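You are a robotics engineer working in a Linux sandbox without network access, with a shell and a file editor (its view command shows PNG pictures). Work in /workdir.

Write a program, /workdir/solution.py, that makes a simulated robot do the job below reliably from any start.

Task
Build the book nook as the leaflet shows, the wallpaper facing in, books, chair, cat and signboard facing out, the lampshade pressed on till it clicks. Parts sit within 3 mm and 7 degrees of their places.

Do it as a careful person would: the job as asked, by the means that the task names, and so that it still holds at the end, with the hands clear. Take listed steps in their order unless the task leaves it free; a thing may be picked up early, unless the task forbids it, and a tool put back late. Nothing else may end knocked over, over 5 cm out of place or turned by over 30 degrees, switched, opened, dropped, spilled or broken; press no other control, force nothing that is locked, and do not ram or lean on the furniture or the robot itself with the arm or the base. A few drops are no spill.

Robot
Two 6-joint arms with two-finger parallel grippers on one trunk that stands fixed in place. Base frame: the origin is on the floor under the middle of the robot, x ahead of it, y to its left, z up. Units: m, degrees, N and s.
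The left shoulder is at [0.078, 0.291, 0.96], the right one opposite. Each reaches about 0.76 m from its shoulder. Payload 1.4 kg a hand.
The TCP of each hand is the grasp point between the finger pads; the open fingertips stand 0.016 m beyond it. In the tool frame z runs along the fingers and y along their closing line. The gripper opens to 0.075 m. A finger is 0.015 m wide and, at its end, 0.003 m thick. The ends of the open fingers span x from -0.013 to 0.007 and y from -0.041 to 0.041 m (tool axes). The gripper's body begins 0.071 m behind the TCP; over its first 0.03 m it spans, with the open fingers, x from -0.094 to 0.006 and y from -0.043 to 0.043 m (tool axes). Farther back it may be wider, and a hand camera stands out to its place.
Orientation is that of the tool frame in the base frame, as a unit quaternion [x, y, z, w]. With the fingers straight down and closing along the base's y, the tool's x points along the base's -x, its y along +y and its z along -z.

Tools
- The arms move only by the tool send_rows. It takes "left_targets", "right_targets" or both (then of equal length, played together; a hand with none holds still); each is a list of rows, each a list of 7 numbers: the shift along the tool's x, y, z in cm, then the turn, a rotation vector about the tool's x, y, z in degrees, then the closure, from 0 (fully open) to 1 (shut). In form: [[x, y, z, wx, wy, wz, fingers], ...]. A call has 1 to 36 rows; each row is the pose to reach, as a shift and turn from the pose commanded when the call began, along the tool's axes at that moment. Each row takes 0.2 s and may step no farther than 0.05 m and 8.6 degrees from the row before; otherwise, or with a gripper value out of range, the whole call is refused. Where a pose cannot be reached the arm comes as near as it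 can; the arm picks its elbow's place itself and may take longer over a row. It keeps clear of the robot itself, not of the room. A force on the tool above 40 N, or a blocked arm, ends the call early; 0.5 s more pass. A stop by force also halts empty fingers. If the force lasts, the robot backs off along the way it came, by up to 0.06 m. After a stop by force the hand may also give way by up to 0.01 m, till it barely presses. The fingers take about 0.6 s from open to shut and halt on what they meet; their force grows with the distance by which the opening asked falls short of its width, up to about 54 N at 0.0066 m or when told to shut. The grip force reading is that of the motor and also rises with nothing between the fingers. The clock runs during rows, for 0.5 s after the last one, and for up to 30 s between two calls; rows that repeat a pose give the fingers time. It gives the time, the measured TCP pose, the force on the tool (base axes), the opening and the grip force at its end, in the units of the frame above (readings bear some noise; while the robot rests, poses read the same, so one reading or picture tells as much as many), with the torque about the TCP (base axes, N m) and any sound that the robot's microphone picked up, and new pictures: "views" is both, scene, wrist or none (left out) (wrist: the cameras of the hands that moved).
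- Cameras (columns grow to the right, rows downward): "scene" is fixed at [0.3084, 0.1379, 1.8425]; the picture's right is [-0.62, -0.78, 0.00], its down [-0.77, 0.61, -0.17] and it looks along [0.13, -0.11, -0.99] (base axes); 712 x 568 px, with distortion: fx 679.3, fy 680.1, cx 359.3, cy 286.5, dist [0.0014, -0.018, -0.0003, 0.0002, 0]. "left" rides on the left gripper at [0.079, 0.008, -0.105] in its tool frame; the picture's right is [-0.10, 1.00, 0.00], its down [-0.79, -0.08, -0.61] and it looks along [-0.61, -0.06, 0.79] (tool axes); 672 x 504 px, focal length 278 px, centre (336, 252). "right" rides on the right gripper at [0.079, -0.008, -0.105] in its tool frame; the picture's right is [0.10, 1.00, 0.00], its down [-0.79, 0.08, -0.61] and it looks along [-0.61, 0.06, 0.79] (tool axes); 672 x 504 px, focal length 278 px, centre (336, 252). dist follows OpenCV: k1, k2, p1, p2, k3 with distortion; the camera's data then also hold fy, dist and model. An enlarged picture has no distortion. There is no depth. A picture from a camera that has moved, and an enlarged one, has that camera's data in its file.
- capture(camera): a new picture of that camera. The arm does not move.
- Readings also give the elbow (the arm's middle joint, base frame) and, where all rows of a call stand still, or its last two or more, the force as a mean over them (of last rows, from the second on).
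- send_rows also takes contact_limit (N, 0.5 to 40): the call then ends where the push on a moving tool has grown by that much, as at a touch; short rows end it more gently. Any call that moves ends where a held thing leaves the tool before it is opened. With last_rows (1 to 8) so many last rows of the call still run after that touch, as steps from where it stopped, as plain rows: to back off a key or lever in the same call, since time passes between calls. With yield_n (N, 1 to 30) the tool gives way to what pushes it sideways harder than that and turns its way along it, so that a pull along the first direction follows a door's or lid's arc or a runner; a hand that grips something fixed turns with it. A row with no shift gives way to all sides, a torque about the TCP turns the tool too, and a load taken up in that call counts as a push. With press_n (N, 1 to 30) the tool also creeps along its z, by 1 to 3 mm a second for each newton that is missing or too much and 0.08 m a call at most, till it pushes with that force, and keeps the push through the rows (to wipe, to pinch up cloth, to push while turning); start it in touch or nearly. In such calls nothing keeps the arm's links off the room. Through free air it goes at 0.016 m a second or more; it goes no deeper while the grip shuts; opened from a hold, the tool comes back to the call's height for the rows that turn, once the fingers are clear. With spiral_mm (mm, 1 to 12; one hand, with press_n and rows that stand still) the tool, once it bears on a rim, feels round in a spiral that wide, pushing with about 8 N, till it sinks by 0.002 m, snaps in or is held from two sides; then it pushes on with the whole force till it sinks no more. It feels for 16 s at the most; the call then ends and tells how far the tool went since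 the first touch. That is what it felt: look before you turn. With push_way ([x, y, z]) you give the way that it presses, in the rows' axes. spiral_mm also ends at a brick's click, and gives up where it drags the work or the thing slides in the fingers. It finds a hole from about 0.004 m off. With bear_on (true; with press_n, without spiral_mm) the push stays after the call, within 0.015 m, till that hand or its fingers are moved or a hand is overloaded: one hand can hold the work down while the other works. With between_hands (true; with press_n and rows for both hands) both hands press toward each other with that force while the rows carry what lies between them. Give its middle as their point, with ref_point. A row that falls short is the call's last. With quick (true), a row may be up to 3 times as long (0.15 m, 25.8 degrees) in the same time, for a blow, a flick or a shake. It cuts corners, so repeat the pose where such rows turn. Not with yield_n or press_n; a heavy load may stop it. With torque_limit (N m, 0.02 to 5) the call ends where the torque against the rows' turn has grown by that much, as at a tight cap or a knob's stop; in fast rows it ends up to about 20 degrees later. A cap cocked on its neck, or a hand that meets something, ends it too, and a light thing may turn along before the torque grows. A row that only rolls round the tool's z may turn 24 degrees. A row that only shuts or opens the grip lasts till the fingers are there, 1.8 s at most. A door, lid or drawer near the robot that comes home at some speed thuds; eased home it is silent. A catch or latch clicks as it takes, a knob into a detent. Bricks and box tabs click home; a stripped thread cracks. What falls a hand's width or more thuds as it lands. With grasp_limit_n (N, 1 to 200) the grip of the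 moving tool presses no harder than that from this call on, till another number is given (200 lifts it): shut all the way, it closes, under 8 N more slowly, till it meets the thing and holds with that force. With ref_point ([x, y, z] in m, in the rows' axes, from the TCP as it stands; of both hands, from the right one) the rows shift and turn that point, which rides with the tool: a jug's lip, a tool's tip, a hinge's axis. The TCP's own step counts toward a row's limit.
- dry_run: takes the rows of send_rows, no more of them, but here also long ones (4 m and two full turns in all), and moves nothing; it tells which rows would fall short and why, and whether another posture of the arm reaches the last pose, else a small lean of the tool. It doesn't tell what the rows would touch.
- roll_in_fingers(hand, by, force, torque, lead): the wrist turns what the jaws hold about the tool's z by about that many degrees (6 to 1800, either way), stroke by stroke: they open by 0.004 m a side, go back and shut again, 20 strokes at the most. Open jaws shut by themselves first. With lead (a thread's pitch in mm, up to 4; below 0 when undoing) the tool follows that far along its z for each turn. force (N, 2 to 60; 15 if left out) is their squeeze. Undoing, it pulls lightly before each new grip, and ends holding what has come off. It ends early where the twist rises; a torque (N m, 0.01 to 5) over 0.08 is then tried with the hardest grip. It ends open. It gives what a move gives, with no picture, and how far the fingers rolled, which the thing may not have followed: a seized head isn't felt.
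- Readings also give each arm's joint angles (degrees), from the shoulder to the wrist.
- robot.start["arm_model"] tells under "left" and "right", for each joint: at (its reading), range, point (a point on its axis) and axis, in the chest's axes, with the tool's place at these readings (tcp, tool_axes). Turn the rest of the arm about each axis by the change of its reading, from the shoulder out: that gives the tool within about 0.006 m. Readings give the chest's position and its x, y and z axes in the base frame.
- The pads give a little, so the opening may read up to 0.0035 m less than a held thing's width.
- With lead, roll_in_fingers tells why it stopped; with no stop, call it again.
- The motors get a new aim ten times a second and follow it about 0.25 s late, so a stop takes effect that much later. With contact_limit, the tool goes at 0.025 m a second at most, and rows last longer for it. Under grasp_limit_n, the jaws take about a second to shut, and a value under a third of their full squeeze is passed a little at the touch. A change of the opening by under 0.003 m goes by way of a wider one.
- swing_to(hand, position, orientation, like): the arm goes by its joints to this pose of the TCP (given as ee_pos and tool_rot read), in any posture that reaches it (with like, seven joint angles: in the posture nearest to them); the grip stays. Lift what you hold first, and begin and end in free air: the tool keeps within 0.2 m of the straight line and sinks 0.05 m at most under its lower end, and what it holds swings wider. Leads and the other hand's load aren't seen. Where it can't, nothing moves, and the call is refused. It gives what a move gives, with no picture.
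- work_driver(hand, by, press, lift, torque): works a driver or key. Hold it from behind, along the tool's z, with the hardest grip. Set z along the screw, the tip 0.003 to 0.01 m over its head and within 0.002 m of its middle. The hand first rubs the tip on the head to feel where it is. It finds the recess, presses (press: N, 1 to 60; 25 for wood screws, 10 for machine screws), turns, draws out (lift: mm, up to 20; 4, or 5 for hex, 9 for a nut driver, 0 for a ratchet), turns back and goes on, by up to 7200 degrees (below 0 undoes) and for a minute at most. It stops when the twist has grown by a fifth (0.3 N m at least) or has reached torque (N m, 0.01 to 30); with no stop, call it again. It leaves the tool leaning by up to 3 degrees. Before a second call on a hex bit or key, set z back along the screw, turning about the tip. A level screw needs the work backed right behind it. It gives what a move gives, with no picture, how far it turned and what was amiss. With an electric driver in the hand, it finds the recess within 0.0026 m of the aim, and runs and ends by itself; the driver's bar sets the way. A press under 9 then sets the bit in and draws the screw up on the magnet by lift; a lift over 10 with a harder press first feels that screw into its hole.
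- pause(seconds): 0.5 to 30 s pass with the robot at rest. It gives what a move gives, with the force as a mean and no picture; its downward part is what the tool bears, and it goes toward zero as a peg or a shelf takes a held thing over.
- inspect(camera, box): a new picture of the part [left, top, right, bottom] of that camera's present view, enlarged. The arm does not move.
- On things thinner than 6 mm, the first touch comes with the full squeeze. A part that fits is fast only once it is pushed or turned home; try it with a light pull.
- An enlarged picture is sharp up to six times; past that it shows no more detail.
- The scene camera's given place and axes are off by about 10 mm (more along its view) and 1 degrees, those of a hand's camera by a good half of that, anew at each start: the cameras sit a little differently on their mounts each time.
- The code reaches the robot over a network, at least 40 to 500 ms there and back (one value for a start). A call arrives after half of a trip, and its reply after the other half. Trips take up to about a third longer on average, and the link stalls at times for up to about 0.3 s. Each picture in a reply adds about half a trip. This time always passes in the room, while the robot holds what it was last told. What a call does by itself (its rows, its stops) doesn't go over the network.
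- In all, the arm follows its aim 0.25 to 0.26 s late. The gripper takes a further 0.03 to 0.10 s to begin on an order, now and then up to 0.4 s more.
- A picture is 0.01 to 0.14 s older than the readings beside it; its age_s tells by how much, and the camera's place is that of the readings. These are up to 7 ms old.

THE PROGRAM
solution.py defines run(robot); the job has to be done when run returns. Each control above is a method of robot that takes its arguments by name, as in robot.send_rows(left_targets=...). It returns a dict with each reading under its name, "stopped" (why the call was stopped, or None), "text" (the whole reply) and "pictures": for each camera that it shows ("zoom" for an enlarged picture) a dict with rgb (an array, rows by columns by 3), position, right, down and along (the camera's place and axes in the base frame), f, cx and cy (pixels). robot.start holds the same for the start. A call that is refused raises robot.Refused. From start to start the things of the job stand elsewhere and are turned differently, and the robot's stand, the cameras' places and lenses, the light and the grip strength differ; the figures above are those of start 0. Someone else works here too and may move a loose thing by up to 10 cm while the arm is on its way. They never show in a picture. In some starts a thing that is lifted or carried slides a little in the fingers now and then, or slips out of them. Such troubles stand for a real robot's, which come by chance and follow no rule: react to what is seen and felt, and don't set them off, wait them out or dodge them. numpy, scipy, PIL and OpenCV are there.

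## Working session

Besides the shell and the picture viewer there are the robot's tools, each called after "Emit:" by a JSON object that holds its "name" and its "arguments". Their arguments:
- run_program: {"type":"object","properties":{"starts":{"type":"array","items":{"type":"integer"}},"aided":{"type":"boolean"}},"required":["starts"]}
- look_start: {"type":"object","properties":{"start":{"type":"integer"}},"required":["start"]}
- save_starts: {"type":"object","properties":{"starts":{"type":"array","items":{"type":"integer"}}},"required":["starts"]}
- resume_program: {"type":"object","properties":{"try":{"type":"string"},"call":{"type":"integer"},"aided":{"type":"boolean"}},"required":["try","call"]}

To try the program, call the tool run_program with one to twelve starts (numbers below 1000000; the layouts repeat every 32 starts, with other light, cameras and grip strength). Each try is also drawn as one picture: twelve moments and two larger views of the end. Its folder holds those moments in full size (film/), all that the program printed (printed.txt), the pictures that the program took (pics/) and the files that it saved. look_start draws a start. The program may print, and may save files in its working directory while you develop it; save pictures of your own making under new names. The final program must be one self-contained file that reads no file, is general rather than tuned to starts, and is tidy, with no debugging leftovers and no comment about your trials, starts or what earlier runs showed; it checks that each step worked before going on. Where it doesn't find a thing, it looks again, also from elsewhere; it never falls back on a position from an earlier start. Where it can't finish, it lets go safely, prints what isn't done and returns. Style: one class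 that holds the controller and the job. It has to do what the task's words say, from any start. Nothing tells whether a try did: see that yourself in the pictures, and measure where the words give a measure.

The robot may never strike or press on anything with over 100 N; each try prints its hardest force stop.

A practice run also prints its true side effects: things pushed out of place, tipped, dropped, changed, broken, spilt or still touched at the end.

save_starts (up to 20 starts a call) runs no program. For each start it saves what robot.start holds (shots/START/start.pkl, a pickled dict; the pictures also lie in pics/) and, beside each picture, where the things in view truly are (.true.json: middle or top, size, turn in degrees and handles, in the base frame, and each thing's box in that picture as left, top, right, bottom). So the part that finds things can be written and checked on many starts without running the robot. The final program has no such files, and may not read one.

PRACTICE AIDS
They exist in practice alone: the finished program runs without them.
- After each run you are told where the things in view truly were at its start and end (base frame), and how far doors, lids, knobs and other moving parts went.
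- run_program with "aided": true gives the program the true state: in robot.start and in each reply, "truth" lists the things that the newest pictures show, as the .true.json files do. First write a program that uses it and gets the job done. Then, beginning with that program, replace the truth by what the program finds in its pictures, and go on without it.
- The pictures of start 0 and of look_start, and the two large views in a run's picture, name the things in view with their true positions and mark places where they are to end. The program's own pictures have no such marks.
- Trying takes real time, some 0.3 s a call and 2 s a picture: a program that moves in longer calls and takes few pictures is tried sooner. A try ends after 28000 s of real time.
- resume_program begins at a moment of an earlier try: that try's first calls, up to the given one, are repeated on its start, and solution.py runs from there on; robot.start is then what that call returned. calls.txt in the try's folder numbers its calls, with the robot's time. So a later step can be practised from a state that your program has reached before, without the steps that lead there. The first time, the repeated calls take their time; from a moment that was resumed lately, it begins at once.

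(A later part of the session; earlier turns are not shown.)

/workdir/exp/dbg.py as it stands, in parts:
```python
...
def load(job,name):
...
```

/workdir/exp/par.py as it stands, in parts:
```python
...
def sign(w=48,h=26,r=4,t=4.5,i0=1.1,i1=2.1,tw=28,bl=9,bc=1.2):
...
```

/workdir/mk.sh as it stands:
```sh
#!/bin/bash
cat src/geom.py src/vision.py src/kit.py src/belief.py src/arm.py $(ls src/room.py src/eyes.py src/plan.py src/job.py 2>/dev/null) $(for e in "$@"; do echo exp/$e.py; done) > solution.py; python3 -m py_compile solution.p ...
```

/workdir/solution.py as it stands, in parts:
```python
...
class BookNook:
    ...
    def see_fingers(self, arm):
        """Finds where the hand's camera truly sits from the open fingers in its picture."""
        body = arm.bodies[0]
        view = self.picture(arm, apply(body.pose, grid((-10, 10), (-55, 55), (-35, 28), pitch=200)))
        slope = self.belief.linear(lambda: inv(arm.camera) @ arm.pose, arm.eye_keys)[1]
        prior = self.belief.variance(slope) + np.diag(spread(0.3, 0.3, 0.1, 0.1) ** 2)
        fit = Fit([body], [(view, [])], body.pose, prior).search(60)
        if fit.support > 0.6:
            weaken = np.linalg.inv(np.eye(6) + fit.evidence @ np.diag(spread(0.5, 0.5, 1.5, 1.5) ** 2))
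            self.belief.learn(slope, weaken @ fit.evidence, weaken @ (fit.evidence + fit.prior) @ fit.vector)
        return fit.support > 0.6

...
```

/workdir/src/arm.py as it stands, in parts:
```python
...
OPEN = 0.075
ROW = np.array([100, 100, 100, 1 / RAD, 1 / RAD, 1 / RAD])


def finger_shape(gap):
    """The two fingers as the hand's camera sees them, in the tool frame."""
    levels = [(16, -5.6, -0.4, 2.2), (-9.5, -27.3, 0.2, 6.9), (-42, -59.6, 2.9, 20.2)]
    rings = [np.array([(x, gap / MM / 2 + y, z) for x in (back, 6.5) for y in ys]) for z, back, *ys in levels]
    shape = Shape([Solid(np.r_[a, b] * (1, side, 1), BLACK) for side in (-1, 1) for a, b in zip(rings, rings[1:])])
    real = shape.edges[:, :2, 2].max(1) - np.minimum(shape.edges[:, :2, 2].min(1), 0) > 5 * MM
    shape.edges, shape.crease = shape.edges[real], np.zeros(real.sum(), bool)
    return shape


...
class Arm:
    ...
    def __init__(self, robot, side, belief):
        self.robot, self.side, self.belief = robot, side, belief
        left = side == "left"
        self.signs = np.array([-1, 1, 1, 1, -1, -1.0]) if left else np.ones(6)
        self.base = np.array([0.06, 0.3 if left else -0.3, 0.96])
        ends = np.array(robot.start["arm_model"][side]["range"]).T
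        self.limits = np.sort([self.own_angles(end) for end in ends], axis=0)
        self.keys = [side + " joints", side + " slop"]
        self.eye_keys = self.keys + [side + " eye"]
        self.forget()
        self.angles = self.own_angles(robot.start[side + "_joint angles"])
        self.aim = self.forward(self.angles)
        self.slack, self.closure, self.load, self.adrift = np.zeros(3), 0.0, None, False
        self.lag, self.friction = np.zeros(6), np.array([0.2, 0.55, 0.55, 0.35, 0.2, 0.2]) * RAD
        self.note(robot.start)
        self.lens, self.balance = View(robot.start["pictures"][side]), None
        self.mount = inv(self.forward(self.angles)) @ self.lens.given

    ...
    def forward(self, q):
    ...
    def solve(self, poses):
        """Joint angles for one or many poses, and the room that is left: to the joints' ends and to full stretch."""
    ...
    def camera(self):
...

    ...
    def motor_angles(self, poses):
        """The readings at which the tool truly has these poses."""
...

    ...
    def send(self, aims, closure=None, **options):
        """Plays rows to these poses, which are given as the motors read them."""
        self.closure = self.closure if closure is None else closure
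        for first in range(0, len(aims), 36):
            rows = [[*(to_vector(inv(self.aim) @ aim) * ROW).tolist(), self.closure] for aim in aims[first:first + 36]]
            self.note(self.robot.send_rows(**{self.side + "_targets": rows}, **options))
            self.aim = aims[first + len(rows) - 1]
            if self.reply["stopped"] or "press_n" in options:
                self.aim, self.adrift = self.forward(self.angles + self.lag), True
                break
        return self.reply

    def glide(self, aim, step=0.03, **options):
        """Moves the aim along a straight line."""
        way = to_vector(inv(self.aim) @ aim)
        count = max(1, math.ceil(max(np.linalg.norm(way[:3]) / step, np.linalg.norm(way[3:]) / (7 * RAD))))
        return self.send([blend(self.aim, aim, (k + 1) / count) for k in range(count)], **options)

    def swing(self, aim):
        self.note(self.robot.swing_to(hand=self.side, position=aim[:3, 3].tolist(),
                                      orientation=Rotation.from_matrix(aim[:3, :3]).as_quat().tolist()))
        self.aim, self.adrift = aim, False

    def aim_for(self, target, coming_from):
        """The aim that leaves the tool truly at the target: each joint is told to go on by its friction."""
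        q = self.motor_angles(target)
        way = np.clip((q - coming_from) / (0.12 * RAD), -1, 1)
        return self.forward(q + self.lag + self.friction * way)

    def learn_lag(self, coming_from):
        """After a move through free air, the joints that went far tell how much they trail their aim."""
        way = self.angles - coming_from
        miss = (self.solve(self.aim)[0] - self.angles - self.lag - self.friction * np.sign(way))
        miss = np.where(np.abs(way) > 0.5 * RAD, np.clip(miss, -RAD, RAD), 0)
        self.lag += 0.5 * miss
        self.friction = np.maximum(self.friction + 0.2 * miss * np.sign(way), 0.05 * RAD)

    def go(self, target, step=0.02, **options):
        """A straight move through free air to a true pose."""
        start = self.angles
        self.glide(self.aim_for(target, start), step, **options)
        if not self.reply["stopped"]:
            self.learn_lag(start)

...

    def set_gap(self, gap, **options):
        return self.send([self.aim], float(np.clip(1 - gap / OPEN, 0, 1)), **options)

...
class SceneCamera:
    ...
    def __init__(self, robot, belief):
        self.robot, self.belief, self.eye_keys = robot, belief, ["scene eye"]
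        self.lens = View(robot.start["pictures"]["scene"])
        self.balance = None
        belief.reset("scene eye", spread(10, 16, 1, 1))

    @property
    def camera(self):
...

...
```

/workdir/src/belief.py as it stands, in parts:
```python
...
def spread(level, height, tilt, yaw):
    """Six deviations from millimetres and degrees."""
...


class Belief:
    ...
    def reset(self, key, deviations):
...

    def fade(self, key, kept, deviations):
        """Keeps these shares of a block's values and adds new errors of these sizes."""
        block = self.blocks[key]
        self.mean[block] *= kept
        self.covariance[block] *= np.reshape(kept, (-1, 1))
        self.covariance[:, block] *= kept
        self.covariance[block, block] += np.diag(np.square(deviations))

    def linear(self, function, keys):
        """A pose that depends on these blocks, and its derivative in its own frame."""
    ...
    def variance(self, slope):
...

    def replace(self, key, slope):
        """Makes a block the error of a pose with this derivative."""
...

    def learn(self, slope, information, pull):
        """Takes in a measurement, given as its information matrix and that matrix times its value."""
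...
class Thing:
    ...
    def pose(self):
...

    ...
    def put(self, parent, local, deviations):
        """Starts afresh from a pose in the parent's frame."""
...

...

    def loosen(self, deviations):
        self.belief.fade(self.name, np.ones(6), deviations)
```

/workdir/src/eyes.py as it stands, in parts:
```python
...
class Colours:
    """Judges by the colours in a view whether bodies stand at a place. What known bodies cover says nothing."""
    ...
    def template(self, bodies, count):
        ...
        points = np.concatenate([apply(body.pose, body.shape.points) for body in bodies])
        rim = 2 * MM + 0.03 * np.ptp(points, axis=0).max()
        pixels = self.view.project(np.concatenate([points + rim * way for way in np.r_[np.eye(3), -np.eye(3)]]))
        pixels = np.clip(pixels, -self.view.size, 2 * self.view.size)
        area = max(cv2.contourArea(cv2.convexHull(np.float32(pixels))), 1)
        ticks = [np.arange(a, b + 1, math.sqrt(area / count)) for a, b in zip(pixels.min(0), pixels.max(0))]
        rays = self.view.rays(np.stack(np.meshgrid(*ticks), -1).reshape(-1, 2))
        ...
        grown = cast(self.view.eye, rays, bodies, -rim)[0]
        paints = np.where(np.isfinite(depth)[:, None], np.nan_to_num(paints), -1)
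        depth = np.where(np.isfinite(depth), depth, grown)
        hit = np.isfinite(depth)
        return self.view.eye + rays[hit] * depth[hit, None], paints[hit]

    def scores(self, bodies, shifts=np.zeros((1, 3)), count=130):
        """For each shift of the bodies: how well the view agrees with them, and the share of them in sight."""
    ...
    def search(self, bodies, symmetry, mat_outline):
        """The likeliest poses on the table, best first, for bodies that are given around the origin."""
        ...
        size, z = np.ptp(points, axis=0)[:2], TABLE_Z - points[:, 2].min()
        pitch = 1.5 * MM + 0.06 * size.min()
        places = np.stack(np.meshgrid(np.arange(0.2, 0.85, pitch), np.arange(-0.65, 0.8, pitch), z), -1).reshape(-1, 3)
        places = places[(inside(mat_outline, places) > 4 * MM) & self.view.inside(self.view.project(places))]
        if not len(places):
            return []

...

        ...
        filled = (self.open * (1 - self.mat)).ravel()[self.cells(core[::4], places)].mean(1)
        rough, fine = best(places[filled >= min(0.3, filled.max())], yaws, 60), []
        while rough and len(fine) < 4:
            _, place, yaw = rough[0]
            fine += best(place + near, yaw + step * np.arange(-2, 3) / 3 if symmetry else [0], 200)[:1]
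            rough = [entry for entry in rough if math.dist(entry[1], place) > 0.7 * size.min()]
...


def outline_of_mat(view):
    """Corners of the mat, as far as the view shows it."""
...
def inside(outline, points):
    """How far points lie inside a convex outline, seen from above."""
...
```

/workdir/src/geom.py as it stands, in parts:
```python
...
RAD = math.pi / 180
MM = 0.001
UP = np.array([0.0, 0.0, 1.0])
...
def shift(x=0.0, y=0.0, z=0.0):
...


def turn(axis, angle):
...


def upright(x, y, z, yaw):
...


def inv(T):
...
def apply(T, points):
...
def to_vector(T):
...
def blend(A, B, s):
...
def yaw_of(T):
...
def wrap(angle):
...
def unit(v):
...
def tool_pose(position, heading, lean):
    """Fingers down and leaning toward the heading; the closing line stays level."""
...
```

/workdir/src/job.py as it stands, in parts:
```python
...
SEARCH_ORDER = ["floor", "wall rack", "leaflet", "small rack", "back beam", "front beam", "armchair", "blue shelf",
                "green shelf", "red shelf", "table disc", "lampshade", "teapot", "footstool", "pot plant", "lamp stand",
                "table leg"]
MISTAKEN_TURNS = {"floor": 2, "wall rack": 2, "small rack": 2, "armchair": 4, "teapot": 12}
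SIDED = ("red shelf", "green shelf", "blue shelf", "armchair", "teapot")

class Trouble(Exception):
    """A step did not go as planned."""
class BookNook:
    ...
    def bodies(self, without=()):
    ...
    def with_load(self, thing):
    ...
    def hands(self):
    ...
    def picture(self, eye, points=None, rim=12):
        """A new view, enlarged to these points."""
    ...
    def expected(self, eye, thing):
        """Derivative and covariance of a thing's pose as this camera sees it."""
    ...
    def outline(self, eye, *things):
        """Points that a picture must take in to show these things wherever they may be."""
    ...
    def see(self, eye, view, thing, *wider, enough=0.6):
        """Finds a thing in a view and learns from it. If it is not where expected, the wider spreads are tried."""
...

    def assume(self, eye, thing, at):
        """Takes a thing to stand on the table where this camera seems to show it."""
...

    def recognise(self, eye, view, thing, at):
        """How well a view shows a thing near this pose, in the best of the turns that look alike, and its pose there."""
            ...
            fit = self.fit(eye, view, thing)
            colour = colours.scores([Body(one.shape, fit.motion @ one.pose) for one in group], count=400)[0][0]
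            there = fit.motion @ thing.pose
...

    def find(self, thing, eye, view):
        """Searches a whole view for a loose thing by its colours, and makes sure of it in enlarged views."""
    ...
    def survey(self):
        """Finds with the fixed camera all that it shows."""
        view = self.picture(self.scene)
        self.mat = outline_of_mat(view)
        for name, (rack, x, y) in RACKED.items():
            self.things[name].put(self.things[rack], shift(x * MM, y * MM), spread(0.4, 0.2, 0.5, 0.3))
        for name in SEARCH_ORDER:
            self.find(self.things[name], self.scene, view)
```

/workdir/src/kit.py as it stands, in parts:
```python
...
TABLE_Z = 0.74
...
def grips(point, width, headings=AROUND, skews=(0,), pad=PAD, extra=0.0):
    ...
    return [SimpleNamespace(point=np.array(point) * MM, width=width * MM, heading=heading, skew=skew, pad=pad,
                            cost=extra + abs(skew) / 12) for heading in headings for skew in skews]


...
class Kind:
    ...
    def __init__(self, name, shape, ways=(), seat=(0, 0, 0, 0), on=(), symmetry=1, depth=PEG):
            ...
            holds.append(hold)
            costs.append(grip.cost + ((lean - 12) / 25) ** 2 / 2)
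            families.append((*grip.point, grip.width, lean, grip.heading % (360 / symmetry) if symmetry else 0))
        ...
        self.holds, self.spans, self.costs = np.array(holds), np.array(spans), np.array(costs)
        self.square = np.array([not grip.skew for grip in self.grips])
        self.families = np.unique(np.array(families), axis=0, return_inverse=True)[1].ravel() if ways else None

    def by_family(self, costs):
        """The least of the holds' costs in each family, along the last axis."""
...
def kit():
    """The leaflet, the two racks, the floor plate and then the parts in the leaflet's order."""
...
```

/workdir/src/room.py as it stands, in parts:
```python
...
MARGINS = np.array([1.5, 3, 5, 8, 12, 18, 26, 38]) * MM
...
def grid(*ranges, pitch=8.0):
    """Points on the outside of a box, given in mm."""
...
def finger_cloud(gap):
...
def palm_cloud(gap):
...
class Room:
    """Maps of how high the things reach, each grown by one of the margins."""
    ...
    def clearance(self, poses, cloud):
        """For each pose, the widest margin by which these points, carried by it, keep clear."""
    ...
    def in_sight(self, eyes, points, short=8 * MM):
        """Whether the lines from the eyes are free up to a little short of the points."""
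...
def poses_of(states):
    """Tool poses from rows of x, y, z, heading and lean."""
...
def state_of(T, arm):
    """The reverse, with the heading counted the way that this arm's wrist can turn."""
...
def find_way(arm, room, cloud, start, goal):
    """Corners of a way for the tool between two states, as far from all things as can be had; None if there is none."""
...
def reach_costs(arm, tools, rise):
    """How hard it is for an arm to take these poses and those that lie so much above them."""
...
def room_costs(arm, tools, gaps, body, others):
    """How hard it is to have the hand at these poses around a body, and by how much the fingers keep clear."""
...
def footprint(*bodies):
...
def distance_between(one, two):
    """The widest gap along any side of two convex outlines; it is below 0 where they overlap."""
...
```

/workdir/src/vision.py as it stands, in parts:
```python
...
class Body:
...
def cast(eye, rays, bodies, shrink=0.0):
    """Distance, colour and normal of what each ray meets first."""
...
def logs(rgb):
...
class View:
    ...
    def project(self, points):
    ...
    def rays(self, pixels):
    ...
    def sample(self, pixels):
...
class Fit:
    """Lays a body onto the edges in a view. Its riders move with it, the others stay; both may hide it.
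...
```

View /workdir/tmp/a.png

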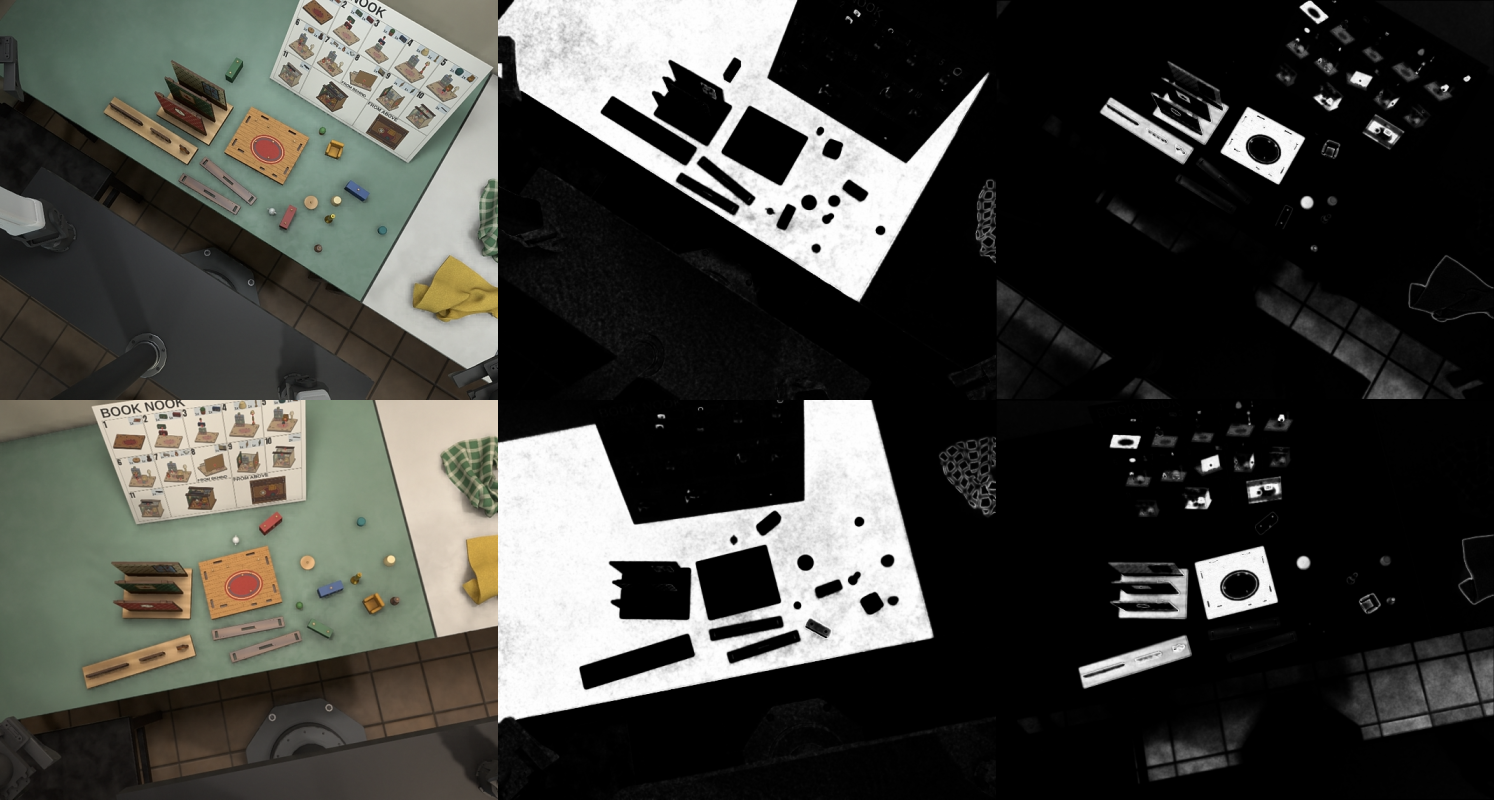

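```bash
cd /workdir && python3 - <<'E'
s=open('src/eyes.py').read()
s=s.replace("rim = 2 * MM + 0.03 * np.ptp(points, axis=0).max()","rim = 3 * MM + 0.04 * np.ptp(points, axis=0).max()")
s=s.replace("math.sqrt(area / count))","math.sqrt(area / (4 * count)))")
s=s.replace('''        paints = np.where(np.isfinite(depth)[:, None], np.nan_to_num(paints), -1)
        depth = np.where(np.isfinite(depth), depth, grown)
        hit = np.isfinite(depth)
        return self.view.eye + rays[hit] * depth[hit, None], paints[hit]
''','''        inner, random = np.isfinite(depth), np.random.default_rng(0)
        paints, depth = np.where(inner[:, None], np.nan_to_num(paints), -1), np.where(inner, depth, grown)
        some = np.concatenate([random.permutation(np.flatnonzero(k))[:count] for k in (inner, np.isfinite(grown) & ~inner)])
        return self.view.eye + rays[some] * depth[some, None], paints[some]
''')
s=s.replace("yaws, 60), []","yaws, 50), []").replace("else [0], 200)[:1]","else [0], 150)[:1]").replace("pitch = 1.5 * MM + 0.06 * size.min()","pitch = 1.5 * MM + 0.05 * size.min()")
open('src/eyes.py','w').write(s)
s=open('src/job.py').read()
s=s.replace("count=400)[0][0]","count=250)[0][0]")
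open('src/job.py','w').write(s)
E
export OMP_NUM_THREADS=1; python3 tmp/t6.py 32 33 34 35 38 & python3 tmp/t6.py 40 41 43 36 42 > tmp/o.txt; wait; cat tmp/o.txt
```

```text
32 floor 158 | wall ra 159 | leaflet 149 | small r 156 | back be 136 | front b 138 | armchai 152 | blue sh 152 | green s 140 | red she 135 | table d 150 | lampsha 148 | teapot 132 | footsto 160 | pot pla 145 | lamp st 126 | table l 143 33s MISSING []
33 floor 154 | wall ra 148 | leaflet 123 | small r 160 | back be 155 | front b 152 | armchai 153 | blue sh 126 | green s 145 | red she 118 | table d 137 | lampsha 149 | teapot 129 | footsto 160 | pot pla 146 | lamp st 103 | lamp st 103 | table l 149 41s MISSING []
34 floor 158 | wall ra 154 | leaflet 144 | small r 135 | back be 129 | front b 144 | armchai 151 | blue sh 125 | green s 145 | red she 125 | table d 158 | lampsha 50 | lampsha 156 | teapot 138 | footsto 160 | pot pla 151 | lamp st 129 | table l 149 18s MISSING []
35 floor 159 | wall ra 158 | leaflet 159 | small r 160 | back be 142 | front b 133 | armchai 149 | blue sh 154 | green s 138 | red she 141 | table d 153 | lampsha 147 | teapot 133 | footsto 160 | pot pla 150 | lamp st 107 | lamp st 107 | table l 147 21s MISSING []
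38 floor 156 | wall ra 156 | leaflet 146 | small r 160 | back be 159 | front b 159 | armchai 147 | blue sh 134 | green s 154 | red she 131 | table d 157 | lampsha 145 | teapot 140 | footsto 160 | pot pla 145 | lamp st 114 | table l 141 26s MISSING []
40 floor 155 | wall ra 160 | leaflet 150 | small r 160 | back be 155 | front b 159 | armchai 146 | blue sh 153 | green s 147 | red she 150 | table d 157 | lampsha 148 | teapot 130 | footsto 160 | pot pla 142 | lamp st 116 | table l 152 32s MISSING []
41 floor 159 | wall ra 155 | leaflet 146 | small r 160 | back be 144 | front b 147 | armchai 145 | blue sh 126 | green s 155 | red she 130 | table d 148 | lampsha 152 | teapot 132 | footsto 160 | pot pla 145 | lamp st 108 | lamp st 108 | table l 143 34s MISSING []
43 floor 157 | wall ra 156 | leaflet 142 | small r 159 | back be 148 | front b 149 | armchai 151 | blue sh 156 | green s 140 | red she 117 | table d 146 | lampsha 154 | teapot 127 | footsto 159 | pot pla 140 | lamp st 125 | table l 140 27s MISSING []
36 floor 150 | wall ra 101 | wall ra 41 | leaflet 91 | leaflet 58 | leaflet 60 | small r 20 | small r 51 | back be 128 | armchai 146 | blue sh 148 | green s 104 | green s 75 | green s 105 | red she 143 | table d 57 | table d 43 | table d 152 | lampsha 40 | lampsha 40 | lampsha 159 | teapot 127 | pot pla 130 | lamp st 117 | table l 144 45s MISSING ['small rack', 'footstool', 'railing', 'cat', 'front beam', 'signboard']
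42 floor 149 | wall ra 153 | leaflet 138 | small r 160 | back be 71 | back be 71 | back be 69 | front b 70 | front b 71 | front b 69 | armchai 69 | armchai 36 | armchai 47 | green s 47 | green s 41 | green s 25 | red she 117 | table d 51 | table d 51 | table d 38 | lampsha 156 | teapot 81 | teapot 68 | teapot 66 | pot pla 145 | lamp st 33 | lamp st 38 | lamp st 28 | table l 66 | table l 65 | table l 53 36s MISSING ['green shelf', 'blue shelf', 'lamp stand', 'armchair', 'footstool', 'table leg', 'table disc', 'teapot', 'back beam', 'front beam']
```

```bash
cd /workdir && python3 - <<'E'
s=open('src/belief.py').read()
s=s.replace('''    def fade(self, key, kept, deviations):
        """Keeps these shares of a block's values and adds new errors of these sizes."""
        block = self.blocks[key]''','''    def fade(self, key, kept, deviations, axes=None):
        """Keeps these shares of a block's values and adds new errors of these sizes, along these axes."""
        block, root = self.blocks[key], (np.eye(len(kept)) if axes is None else axes) * deviations''')
s=s.replace("np.diag(np.square(deviations))\n\n    def linear","root @ root.T\n\n    def linear")
s=s.replace('''    def loosen(self, deviations):
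        self.belief.fade(self.name, np.ones(6), deviations)
''','''    def loosen(self, deviations, axes=np.eye(3)):
        self.belief.fade(self.name, np.ones(6), deviations, np.kron(np.eye(2), axes))

    def settle(self):
        """Takes the thing to stand on the table, under the place where it is."""
        at = self.pose
        self.put(None, upright(*at[:2, 3], TABLE_Z - self.shape.low[2], yaw_of(at)),
                 spread(2, 0.3, 0.05, 2 if self.kind.symmetry else 0.05))
''')
open('src/belief.py','w').write(s)

s=open('src/arm.py').read()
s=s.replace('''ROW = np.array''','''STIFFNESS = np.array([80, 80, 80, 10, 10, 10])
ROW = np.array''')
a=s.index("    def glide(self"); b=s.index("    def swing(self")
s=s[:a]+s[b:]
a=s.index("    def aim_for(self"); b=s.index("    def learn_lag")
s=s[:a]+'''    def lead(self, q, coming_from):
        """By how much the joints' aims must lead on the way to these angles, for their friction."""
        return self.lag + self.friction * np.clip((q - coming_from) / (0.12 * RAD), -1, 1)

    def bend(self, q, force, point):
        """By how much more they must lead to push with this force, at a point given in the tool's frame."""
        slope = [(apply(self.forward(q + 1e-5 * way), point) - apply(self.forward(q), point)) / 1e-5 for way in np.eye(6)]
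        return np.array(slope) @ force / STIFFNESS

    def play(self, angles, **options):
        """Sends rows to these aims of the joints, with more rows where a step is too long."""
        rows, last = [], self.aim
        for aim in map(self.forward, angles):
            way = to_vector(inv(last) @ aim)
            count = math.ceil(max(np.linalg.norm(way[:3]) / 0.045, np.linalg.norm(way[3:]) / (8.3 * RAD), 1e-6))
            rows += [blend(last, aim, (k + 1) / count) for k in range(count)]
            last = aim
        return self.send(rows, **options)

'''+s[b:]
a=s.index("    def go(self"); b=s.index("    def set_gap")
s=s[:a]+'''    def go(self, target, step=0.012, force=None, point=(0, 0, 0), **options):
        """A straight move to a true pose: through free air, or to push there with a force."""
        start, here = self.angles, self.pose
        way = to_vector(inv(here) @ target)
        shares = eased(2 + math.ceil(max(np.linalg.norm(way[:3]) / step, np.linalg.norm(way[3:]) / (4 * RAD))))
        angles = self.motor_angles(np.array([blend(here, target, share) for share in shares]))
        angles = np.r_[[start], angles + np.outer(1 - shares, start - self.motor_angles(here))]
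        aims = angles + self.lead(angles[-1], start)
        if force is not None:
            count = 2 + int(np.linalg.norm(force) / 3)
            aims = np.r_[aims, aims[-1] + np.outer(np.arange(1, count + 1) / count, self.bend(angles[-1], force, point))]
        if not self.play(aims, **options)["stopped"] and force is None:
            self.learn_lag(start)

    def follow(self, corners, **options):
        """Goes along a way of states, slowly at its ends and with a halt at each corner."""
        states = []
        for a, b in zip(corners, corners[1:]):
            count = math.ceil(max(np.linalg.norm((b - a)[:3]) / 0.026, np.linalg.norm((b - a)[3:]) / (5.2 * RAD))) + 1
            states += list(a + np.outer(eased(count), b - a))
        angles = np.r_[[self.angles], self.motor_angles(poses_of(states))]
        before = [angles[max(0, k - 2)] for k in range(len(angles))]
        if not self.play((angles + self.lead(angles, np.array(before)))[1:], **options)["stopped"]:
            self.learn_lag(before[-1])

    def relax(self):
        """Takes back all push, so that the hand stays where it is when it lets go."""
        aim, slack = self.solve(self.aim)[0], self.angles + self.lag
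        self.play([(aim + slack) / 2, slack])

'''+s[b:]
s=s.replace('''def finger_shape(gap):''','''def eased(count):
    """Shares of a way that begins and ends slowly."""
    shares = np.arange(1, count + 1) / count
    return shares - 0.45 * np.sin(2 * math.pi * shares) / (2 * math.pi)


def finger_shape(gap):''')
s=s.replace('''            if self.reply["stopped"] or "press_n" in options:''','''            if self.reply["stopped"]:''')
open('src/arm.py','w').write(s)
E
cat >> src/job.py <<'E'

    def see_fingers(self, arm):
        """Finds where the hand's camera truly sits from the open fingers in its picture."""
        body = arm.bodies[0]
        view = self.picture(arm, apply(body.pose, grid((-10, 10), (-55, 55), (-35, 28), pitch=200)))
        slope = self.belief.linear(lambda: inv(arm.camera) @ arm.pose, arm.eye_keys)[1]
        fit = Fit(view, body, self.belief.variance(slope) + np.diag(spread(0.3, 0.3, 0.1, 0.1) ** 2)).search(60)
        if fit.support > 0.6:
            weaken = np.linalg.inv(np.eye(6) + fit.evidence @ np.diag(spread(0.5, 0.5, 1.5, 1.5) ** 2))
            self.belief.learn(slope, weaken @ fit.evidence, weaken @ (fit.evidence + fit.prior) @ fit.vector)
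        return fit.support > 0.6

    def viewpoints(self, arm, middle, ground):
        """Poses near a point that the empty hand can take at ease, well above this height."""
        states = np.r_[middle[:2], ground, math.atan2(*(middle - arm.base)[1::-1]), 0] + self.random.uniform(
            (-0.3, -0.28, 0.04, -1.9, -0.3), (0.15, 0.28, 0.2, 1.9, 0.8), (6000, 5))
        poses = poses_of(states)
        _, joints, stretch = arm.solve(poses)
        poses = poses[(joints > 8 * RAD) & (stretch > 15 * MM) & (states[:, 0] > 0.25)][:900]
        return poses[Room(self.bodies(), ground).clearance(poses, self.hand_cloud(arm, OPEN)) > 0.02]

    def shown(self, arm, poses, points, room):
        """For each pose of the hand and each point, whether the hand's camera would show it."""
        cameras = poses @ arm.mount
        x, y, z = np.einsum("nji,nkj->ink", cameras[:, :3, :3], points - cameras[:, None, :3, 3])
        shown = (np.abs(x) < 0.8 * z) & (y < -0.12 * z) & (y > -0.7 * z)
        i, k = np.nonzero(shown)
        shown[i, k] = room.in_sight(cameras[i, :3, 3], points[k])
        return shown

    def calibrate(self, arm):
        """Learns an arm's errors from views of the floor plate out of very different postures."""
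        middle = self.floor.pose[:3, 3]
        poses = self.viewpoints(arm, middle, TABLE_Z + 0.14)
        poses = poses[self.shown(arm, poses, middle[None], Room(self.bodies([self.floor])))[:, 0]]
        distance = np.linalg.norm((poses @ arm.mount)[:, :3, 3] - middle, axis=1)
        poses = poses[distance < np.percentile(distance, 70)]
        q, chosen, fingers, views = arm.solve(poses)[0], [], False, 0
        for _ in range(5):
            apart = np.linalg.norm((q[:, None] - q[chosen]) * (3, 2, 1.5, 1.5, 1.5, 0.7), axis=2).min(1, initial=9)
            chosen.append(int(np.argmax(apart)))
        for k in sorted(chosen, key=lambda k: q[k, 5]):
            self.travel(arm, poses[k], OPEN)
            view = self.picture(arm, self.outline(arm, self.floor) if views else None)
            fingers = fingers or self.see_fingers(arm)
            views += (views or self.glimpse(arm, view, self.floor)) and self.see(arm, view, self.floor)
        return fingers and views >= 3

    def glimpse(self, eye, view, thing):
        """Learns from the colours alone where a view shows a thing that is known to stand on the table."""
        view.pose = eye.camera
        found = Colours(view, self.hands()).search([Body(thing.shape, np.eye(4))], thing.kind.symmetry, None)
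        if not found or found[0][0] < 0.3:
            return False
        miss = to_vector(inv(thing.pose) @ found[0][1])
        miss[5] = wrap(2 * miss[5]) / 2
        information = self.bearing(eye, thing, found[0][1])
        self.belief.learn(self.expected(eye, thing)[0], information, information @ miss)
        return True

    def examine(self, part):
        """Looks at a part from before or behind to tell which way it faces."""
        middle, room = apply(part.pose, (0, 0, part.shape.high[2] / 2)), Room(self.bodies([part]))
        faces = apply(part.pose, [(0, part.shape.low[1], part.shape.high[2] / 2), (0, part.shape.high[1], part.shape.high[2] / 2)])
        options = []
        for arm in self.arms:
            poses = self.viewpoints(arm, middle, TABLE_Z + 0.03)
            sight = (poses @ arm.mount)[:, :3, 3] - middle
            facing = unit(sight) @ part.pose[:3, 1]
            shown = self.shown(arm, poses, faces, room)[np.arange(len(poses)), np.int32(facing > 0)]
            merit = shown * np.minimum(np.abs(facing), 0.6) / np.maximum(np.linalg.norm(sight, axis=1), 0.17)
            options += [(merit[k], arm, poses[k]) for k in np.argsort(-merit)[:1]]
        _, arm, target = max(options, key=lambda option: option[0])
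        self.travel(arm, target, OPEN)
        view = self.picture(arm, self.outline(arm, part), 25)
        merit, at = self.recognise(arm, view, part, part.pose)
        if merit < 0.9:
            raise Trouble(f"the {part.name} is not where it was")
        self.assume(arm, part, at)
        self.see(arm, view, part, enough=0.3)
        if part.name.endswith("shelf") and not books_in_front(view, part.pose):
            self.assume(arm, part, part.pose @ turn(2, math.pi))
            self.see(arm, view, part, enough=0.3)
        self.unsure.discard(part.name)

    def review(self):
        """Makes sure with the fixed camera that the loose things stand where they are believed to."""
        self.park(*self.arms)
        view = self.picture(self.scene)
        loose = [thing for thing in map(self.things.get, SEARCH_ORDER) if not isinstance(thing.parent, Arm) and not thing.seated]
        for thing in loose:
            if thing.known:
                group = self.with_load(thing)
                score, seen = Colours(view, self.bodies(group) + self.hands()).scores([one.body for one in group], NEARBY)
                if seen.mean() > 0.5 and score.max() < 0.22:
                    thing.local = None
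        for thing in loose:
            if not thing.known:
                self.find(thing, self.scene, view)
        self.explore([thing for thing in loose if not thing.known], view)

    def explore(self, missing, view):
        """Searches with the hands' cameras, first where the fixed camera does not see."""
        if not missing:
            return
        spots = np.stack(np.meshgrid(np.arange(0.25, 0.8, 0.04), np.arange(-0.6, 0.75, 0.04), TABLE_Z + 0.01), -1).reshape(-1, 3)
        room = Room(self.bodies())
        spots = spots[(inside(self.mat, spots) > -0.03) & room.in_sight(spots + UP, spots)]
        seen = view.inside(view.project(spots), 10) & (cast(view.eye, unit(spots - view.eye), self.bodies() + self.hands())[0] == np.inf)
        wanted = np.where(seen, 0.05, 1.0)
        options = [(arm, poses) for arm in self.arms
                   for poses in [self.viewpoints(arm, arm.base + (0.45, 0, 0), TABLE_Z + 0.12)[:150]]]
        shown = [self.shown(arm, poses, spots, room) & (np.linalg.norm(spots - poses[:, None, :3, 3], axis=2) < 0.38)
                 for arm, poses in options]
        for _ in range(8):
            side = int(np.argmax([(some @ wanted).max() for some in shown]))
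            (arm, poses), k = options[side], np.argmax(shown[side] @ wanted)
            wanted[shown[side][k]] *= 0.02
            self.travel(arm, poses[k], OPEN)
            view = self.picture(arm)
            missing = [thing for thing in missing if not self.find(thing, arm, view)]
            if not missing:
                return

    def get_to_know(self):
        """Finds all things, and the errors of the arms and cameras."""
        for arm in self.arms:
            arm.swing(tool_pose(arm.base + (0.22, arm.base[1] / 3, 0.06), arm.base[1], 0.1))
            arm.follow([state_of(arm.pose, arm), arm.rest], closure=0.0)
        for _ in range(3):
            self.survey()
            if self.floor.known:
                before = inv(self.scene.camera) @ self.floor.pose
                learnt = all([self.calibrate(arm) for arm in self.arms])
                self.park(*self.arms)
                view = self.picture(self.scene, self.outline(self.scene, self.floor))
                fit = self.fit(self.scene, view, self.floor, spread(3, 0, 0, 1))
                after = fit.motion @ self.floor.pose
                moved = view.project(apply(after, self.floor.shape.corners)) - view.project(
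                    apply(self.scene.camera @ before, self.floor.shape.corners))
                if learnt and fit.support > 0.6 and np.abs(moved).max() < 5:
                    self.mat = outline_of_mat(self.picture(self.scene))
                    return self.review()
            for eye in self.arms + [self.scene]:
                eye.forget()
        raise Trouble("the floor plate cannot be seen well enough")

    # ------------------------------------------------------------ planning

    def seat(self, part):
        """Where a part belongs: its place on the floor plate, shifted with the parts that carry it."""
        under = [self.things[name] for name in part.kind.on]
        shifts = [apply(one.relative @ inv(one.kind.seat), (*one.kind.seat[:2, 3], part.kind.seat[2, 3])) - one.kind.seat[:3, 3]
                  for one in under if one.seated]
        return self.floor.pose @ shift(*np.mean(shifts or [np.zeros(3)], 0)[:2]) @ part.kind.seat

    def nook(self, part, site):
        """The nook as it will stand at this site when a part's turn comes."""
        return [Body(self.floor.shape, site)] + [one.body if one.seated and site is self.floor.pose else
                                                 Body(one.shape, site @ one.kind.seat)
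                                                 for one in self.parts[:self.parts.index(part)]]

    def outlook(self, part, site):
        """All that will stand about when a part's turn comes."""
        return self.nook(part, site) + self.bodies([self.floor] + self.parts[:self.parts.index(part) + 1])

    def hold_costs(self, part, at, others, taking=True, reach=True):
        """For each arm and each hold, how hard it is to take the part at this pose or to put it there."""
        kind, tools = part.kind, at @ part.kind.holds
        costs = np.tile(np.where(kind.square | taking, kind.costs / 2 + kind.skews * taking, np.inf), (2, 1))
        if reach:
            costs += [reach_costs(arm, tools, RISE) for arm in self.arms]
        some = np.isfinite(costs).any(0)
        gaps = np.minimum(kind.spans[some] + 2 * (SLACK if taking else SLACK - MM), OPEN)
        costs[:, some] += room_costs(self.arms[0], tools[some], gaps, Body(part.shape, at), others)[0]
        return costs

    def transfer(self, part, at, others):
        """The cost, the arm and the hold of the best way to take a part from where it is to this pose."""
        kind = part.kind
        costs = self.hold_costs(part, part.pose, self.bodies([part]))
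        costs += kind.by_family(self.hold_costs(part, at, others, False))[:, kind.families]
        side, k = np.unravel_index(np.argmin(costs), costs.shape)
        return costs[side, k], self.arms[side], k

    def reach_table(self, kind, places):
        """For each arm, each of these places of a part and each of its holds, the cost of reaching it."""
        costs = np.full((2, len(places), len(kind.holds)), np.inf, np.float32)
        for first in range(0, len(places), 100):
            tools = places[first:first + 100, None] @ kind.holds[kind.coarse]
            costs[:, first:first + 100, kind.coarse] = [reach_costs(arm, tools, RISE) for arm in self.arms]
        return costs

    def in_lane(self, site):
        """The things that are in the way if the floor plate is slid to this site."""
        there = Body(self.floor.shape, site)
        lane = footprint(self.floor.body, Body(self.floor.shape, blend(self.floor.pose, site, 0.5)), there)
        return [thing for thing in self.things.values() if thing.known and thing is not self.floor and not thing.parent
                and (distance_between(footprint(thing.body), lane) < 7 * MM
                     or distance_between(footprint(thing.body), footprint(there)) < 14 * MM)]

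    def choose_site(self):
        """Where to build, so that all seats are in easy reach and few things have to be moved."""
        here, kind = self.floor.pose, self.floor.kind
        sites = [here] + [upright(x, y, here[2, 3], yaw_of(here) + angle * RAD) for x in np.arange(0.38, 0.53, 0.02)
                          for y in np.arange(-0.08, 0.19, 0.025) for angle in (0, -12, 12, -28, 28)]
        sites = [site for site in sites if site is here or inside(self.mat, footprint(Body(kind.shape, site))).min() > 3 * MM]
        totals = np.array([sum(DETOUR if thing in self.parts else np.inf for thing in self.in_lane(site)) + 3
                           + 10 * math.dist(site[:3, 3], here[:3, 3]) + 2 * abs(wrap(yaw_of(site) - yaw_of(here)))
                           for site in sites])
        totals[0], sites = 0, np.array(sites)
        slides = self.hold_costs(self.floor, here, self.bodies([self.floor]))[:, None] + self.reach_table(kind, sites[1:])
        totals[1:] += slides.min((0, 2))
        sites, totals = sites[np.isfinite(totals)], totals[np.isfinite(totals)]
        for part in self.parts:
            kind = part.kind
            puts = kind.by_family(self.reach_table(kind, sites @ kind.seat)
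                                  + self.hold_costs(part, here @ kind.seat, self.nook(part, here), False, False)[:, None])
            if part.parent:
                takes = np.array([[0], [DETOUR]])
            else:
                takes = np.minimum(kind.by_family(self.hold_costs(part, part.pose, self.bodies([part, self.floor]))), DETOUR)
            totals += np.minimum((takes[:, None] + puts).min((0, 2)), 10 * DETOUR)
        return sites[np.argmin(totals)]

    def choose_spot(self, part, site):
        """A free place on the table to which a part can be taken now, and from there to its seat later."""
        kind, yaws = part.kind, np.arange(0, 360 / part.kind.symmetry, 30) if part.kind.symmetry else [0]
        spots = np.array([upright(x, y, TABLE_Z, yaw * RAD) for x in np.arange(0.28, 0.64, 0.03)
                          for y in np.arange(-0.5, 0.72, 0.03) for yaw in yaws])
        base = kind.cloud * (1, 1, 0)
        spots = spots[inside(self.mat, np.einsum("nij,kj->nki", spots[:, :3, :3], kind.shape.corners) + spots[:, None, :3, 3]).min(1) > 12 * MM]
        lane = [Body(self.floor.shape, blend(self.floor.pose, site, share)) for share in np.linspace(0, 1, 4)]
        free = Room(self.bodies([part]) + lane).clearance(spots, base)
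        spots, free = spots[free > 17 * MM], free[free > 17 * MM]
        now, later = self.bodies([part]), self.outlook(part, site)
        takes = kind.by_family(self.hold_costs(part, part.pose, now))
        puts = kind.by_family(self.hold_costs(part, site @ kind.seat, later, False))

        def total(first, second):
            return (takes[:, None] + first).min((0, 2)) + (puts[:, None] + second).min((0, 2))

        table = kind.by_family(self.reach_table(kind, spots))
        extra = 2 * np.linalg.norm(spots[:, :3, 3] - part.pose[:3, 3], axis=1) + 40 * (MARGINS[-1] - free)
        rough, best = total(table, table) + extra, (np.inf, None)
        for k in np.argsort(rough)[:40]:
            if rough[k] + 1 < best[0]:
                first, second = (kind.by_family(self.hold_costs(part, spots[k], others, False))[:, None] for others in (now, later))
                best = min(best, (total(first, second)[0] + extra[k], spots[k]), key=lambda entry: entry[0])
        return best

    # ------------------------------------------------------------ moving

    def hand_cloud(self, arm, gap):
        cloud = [finger_cloud(round(gap, 3)), palm_cloud(round(gap, 3))]
        if arm.load:
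            cloud.append(apply(arm.load.relative, arm.load.kind.cloud))
        return np.concatenate(cloud)

    def check(self, arm):
        if arm.load and arm.gap < max(arm.held_gap - 3 * MM, 1.5 * MM):
            raise Trouble(f"the {arm.load.name} left the hand")
        if arm.reply["stopped"]:
            raise Trouble(f"the {arm.side} arm stopped: {arm.reply['stopped']}")

    def go(self, arm, target, *how, **options):
        arm.go(target, *how, **options)
        self.check(arm)

    def travel(self, arm, target, gap=None):
        """Takes the hand and its load to a pose in free air; the other arm makes room."""
        self.park(*[other for other in self.arms if other is not arm])
        self.move(arm, state_of(target, arm), gap)

    def move(self, arm, goal, gap=None):
        if arm.adrift:
            arm.swing(arm.forward(arm.angles + arm.lag))
        cloud = self.hand_cloud(arm, max(gap or 0, arm.gap))
        way = find_way(arm, Room(self.bodies([arm.load]), TABLE_Z), cloud, state_of(arm.pose, arm), goal)
        if way is None:
            raise Trouble(f"there is no free way for the {arm.side} hand")
        arm.follow(way, closure=None if gap is None else 1 - gap / OPEN)
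        self.check(arm)

    def park(self, *arms):
        for arm in arms:
            if math.dist(arm.pose[:3, 3], arm.rest[:3]) > 0.06:
                self.move(arm, arm.rest)
E
python3 - <<'E'
s=open('/workdir/src/job.py').read()
a=s.index("    def assume(self"); b=s.index("    def recognise")
s=s[:a]+'''    def bearing(self, eye, thing, at):
        """What the colours in a view tell of a thing's pose: its direction and, roughly, its turn."""
        sight, size = unit(apply(inv(at), eye.camera[:3, 3])), np.ptp(thing.shape.corners, axis=0).max()
        information = np.zeros((6, 6))
        information[:3, :3] = (np.eye(3) - np.outer(sight, sight)) / (2 * MM + 0.02 * size) ** 2
        information[5, 5] = 1 / (2 * RAD + 5 * MM / size) ** 2
        return information

    def assume(self, eye, thing, at):
        """Takes a thing to stand on the table where this camera seems to show it."""
        thing.put(None, at, spread(100, 0.3, 0.05, 30 if thing.kind.symmetry else 0.05))
        self.belief.learn(self.expected(eye, thing)[0], self.bearing(eye, thing, at), np.zeros(6))

'''+s[b:]
s=s.replace('''        self.mat = outline_of_mat(view)
        for name, (rack''','''        self.mat = outline_of_mat(view)
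        for thing in self.things.values():
            thing.local = None
        for name, (rack''')
s=s.replace('''SIDED = (''','''NEARBY = np.array(list(itertools.product((-4, -2, 0, 2, 4), (-4, -2, 0, 2, 4), (0,)))) * MM
RISE, SLACK, DETOUR = 28 * MM, 5 * MM, 7.0
SIDED = (''')
s=s.replace("[one.body if one.seated and site is self.floor.pose else\n                                                 Body(one.shape, site @ one.kind.seat)\n","[Body(one.shape, site @ (one.relative if one.seated else one.kind.seat))\n")
open('/workdir/src/job.py','w').write(s)
s=open('/workdir/src/kit.py').read()
s=s.replace("cost=extra + abs(skew) / 12)","cost=extra)")
s=s.replace("costs.append(grip.cost + ((lean - 12) / 25) ** 2 / 2)","costs.append(grip.cost + ((lean - 12) / 25) ** 2)")
s=s.replace('''        self.square = np.array([not grip.skew for grip in self.grips])
''','''        self.skews = np.array([abs(grip.skew) / 12 for grip in self.grips])
        self.square = self.skews == 0
        self.coarse = self.square & np.array([grip.heading % 30 != 15 for grip in self.grips], bool)
''')
open('/workdir/src/kit.py','w').write(s)
s=open('/workdir/src/arm.py').read()
s=s.replace('''        self.slack, self.closure, self.load, self.adrift = np.zeros(3), 0.0, None, False
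''','''        self.slack, self.closure, self.load, self.held_gap, self.adrift = np.zeros(3), 0.0, None, 0.0, False
        self.rest = np.array([0.045, 0.51, 1.02, 94 * RAD, 0.05]) * ((1, 1, 1, 1, 1) if left else (1, -1, 1, -1, 1))
''')
s=s.replace('''        belief.reset("scene eye", spread(10, 16, 1, 1))
''','''        self.forget()

    def forget(self):
        self.belief.reset("scene eye", spread(10, 16, 1, 1))
''')
open('/workdir/src/arm.py','w').write(s)
s=open('/workdir/src/eyes.py').read()
s=s.replace('''        places = places[(inside(mat_outline, places) > 4 * MM) & self.view.inside(self.view.project(places))]
''','''        places = places[self.view.inside(self.view.project(places))]
        if mat_outline is not None:
            places = places[inside(mat_outline, places) > 4 * MM]
''')
s+='''

def books_in_front(view, shelf):
    """Whether the books are at a shelf's -y, judged by the long side that the view shows."""
    side = np.sign(apply(inv(shelf), view.eye)[1])
    points = np.stack(np.meshgrid(np.linspace(-22, 22, 60), side * 9.95, np.linspace(10, 22, 7)), -1)[0] * MM
    level = logs(view.sample(view.project(apply(shelf, points))))
    pattern = np.median(np.abs(level[3:] - level[:-3]).mean((0, 2)))
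    return (pattern > 0.1) == (side < 0)
'''
open('/workdir/src/eyes.py','w').write(s)
E
```

```text
(no output)
```

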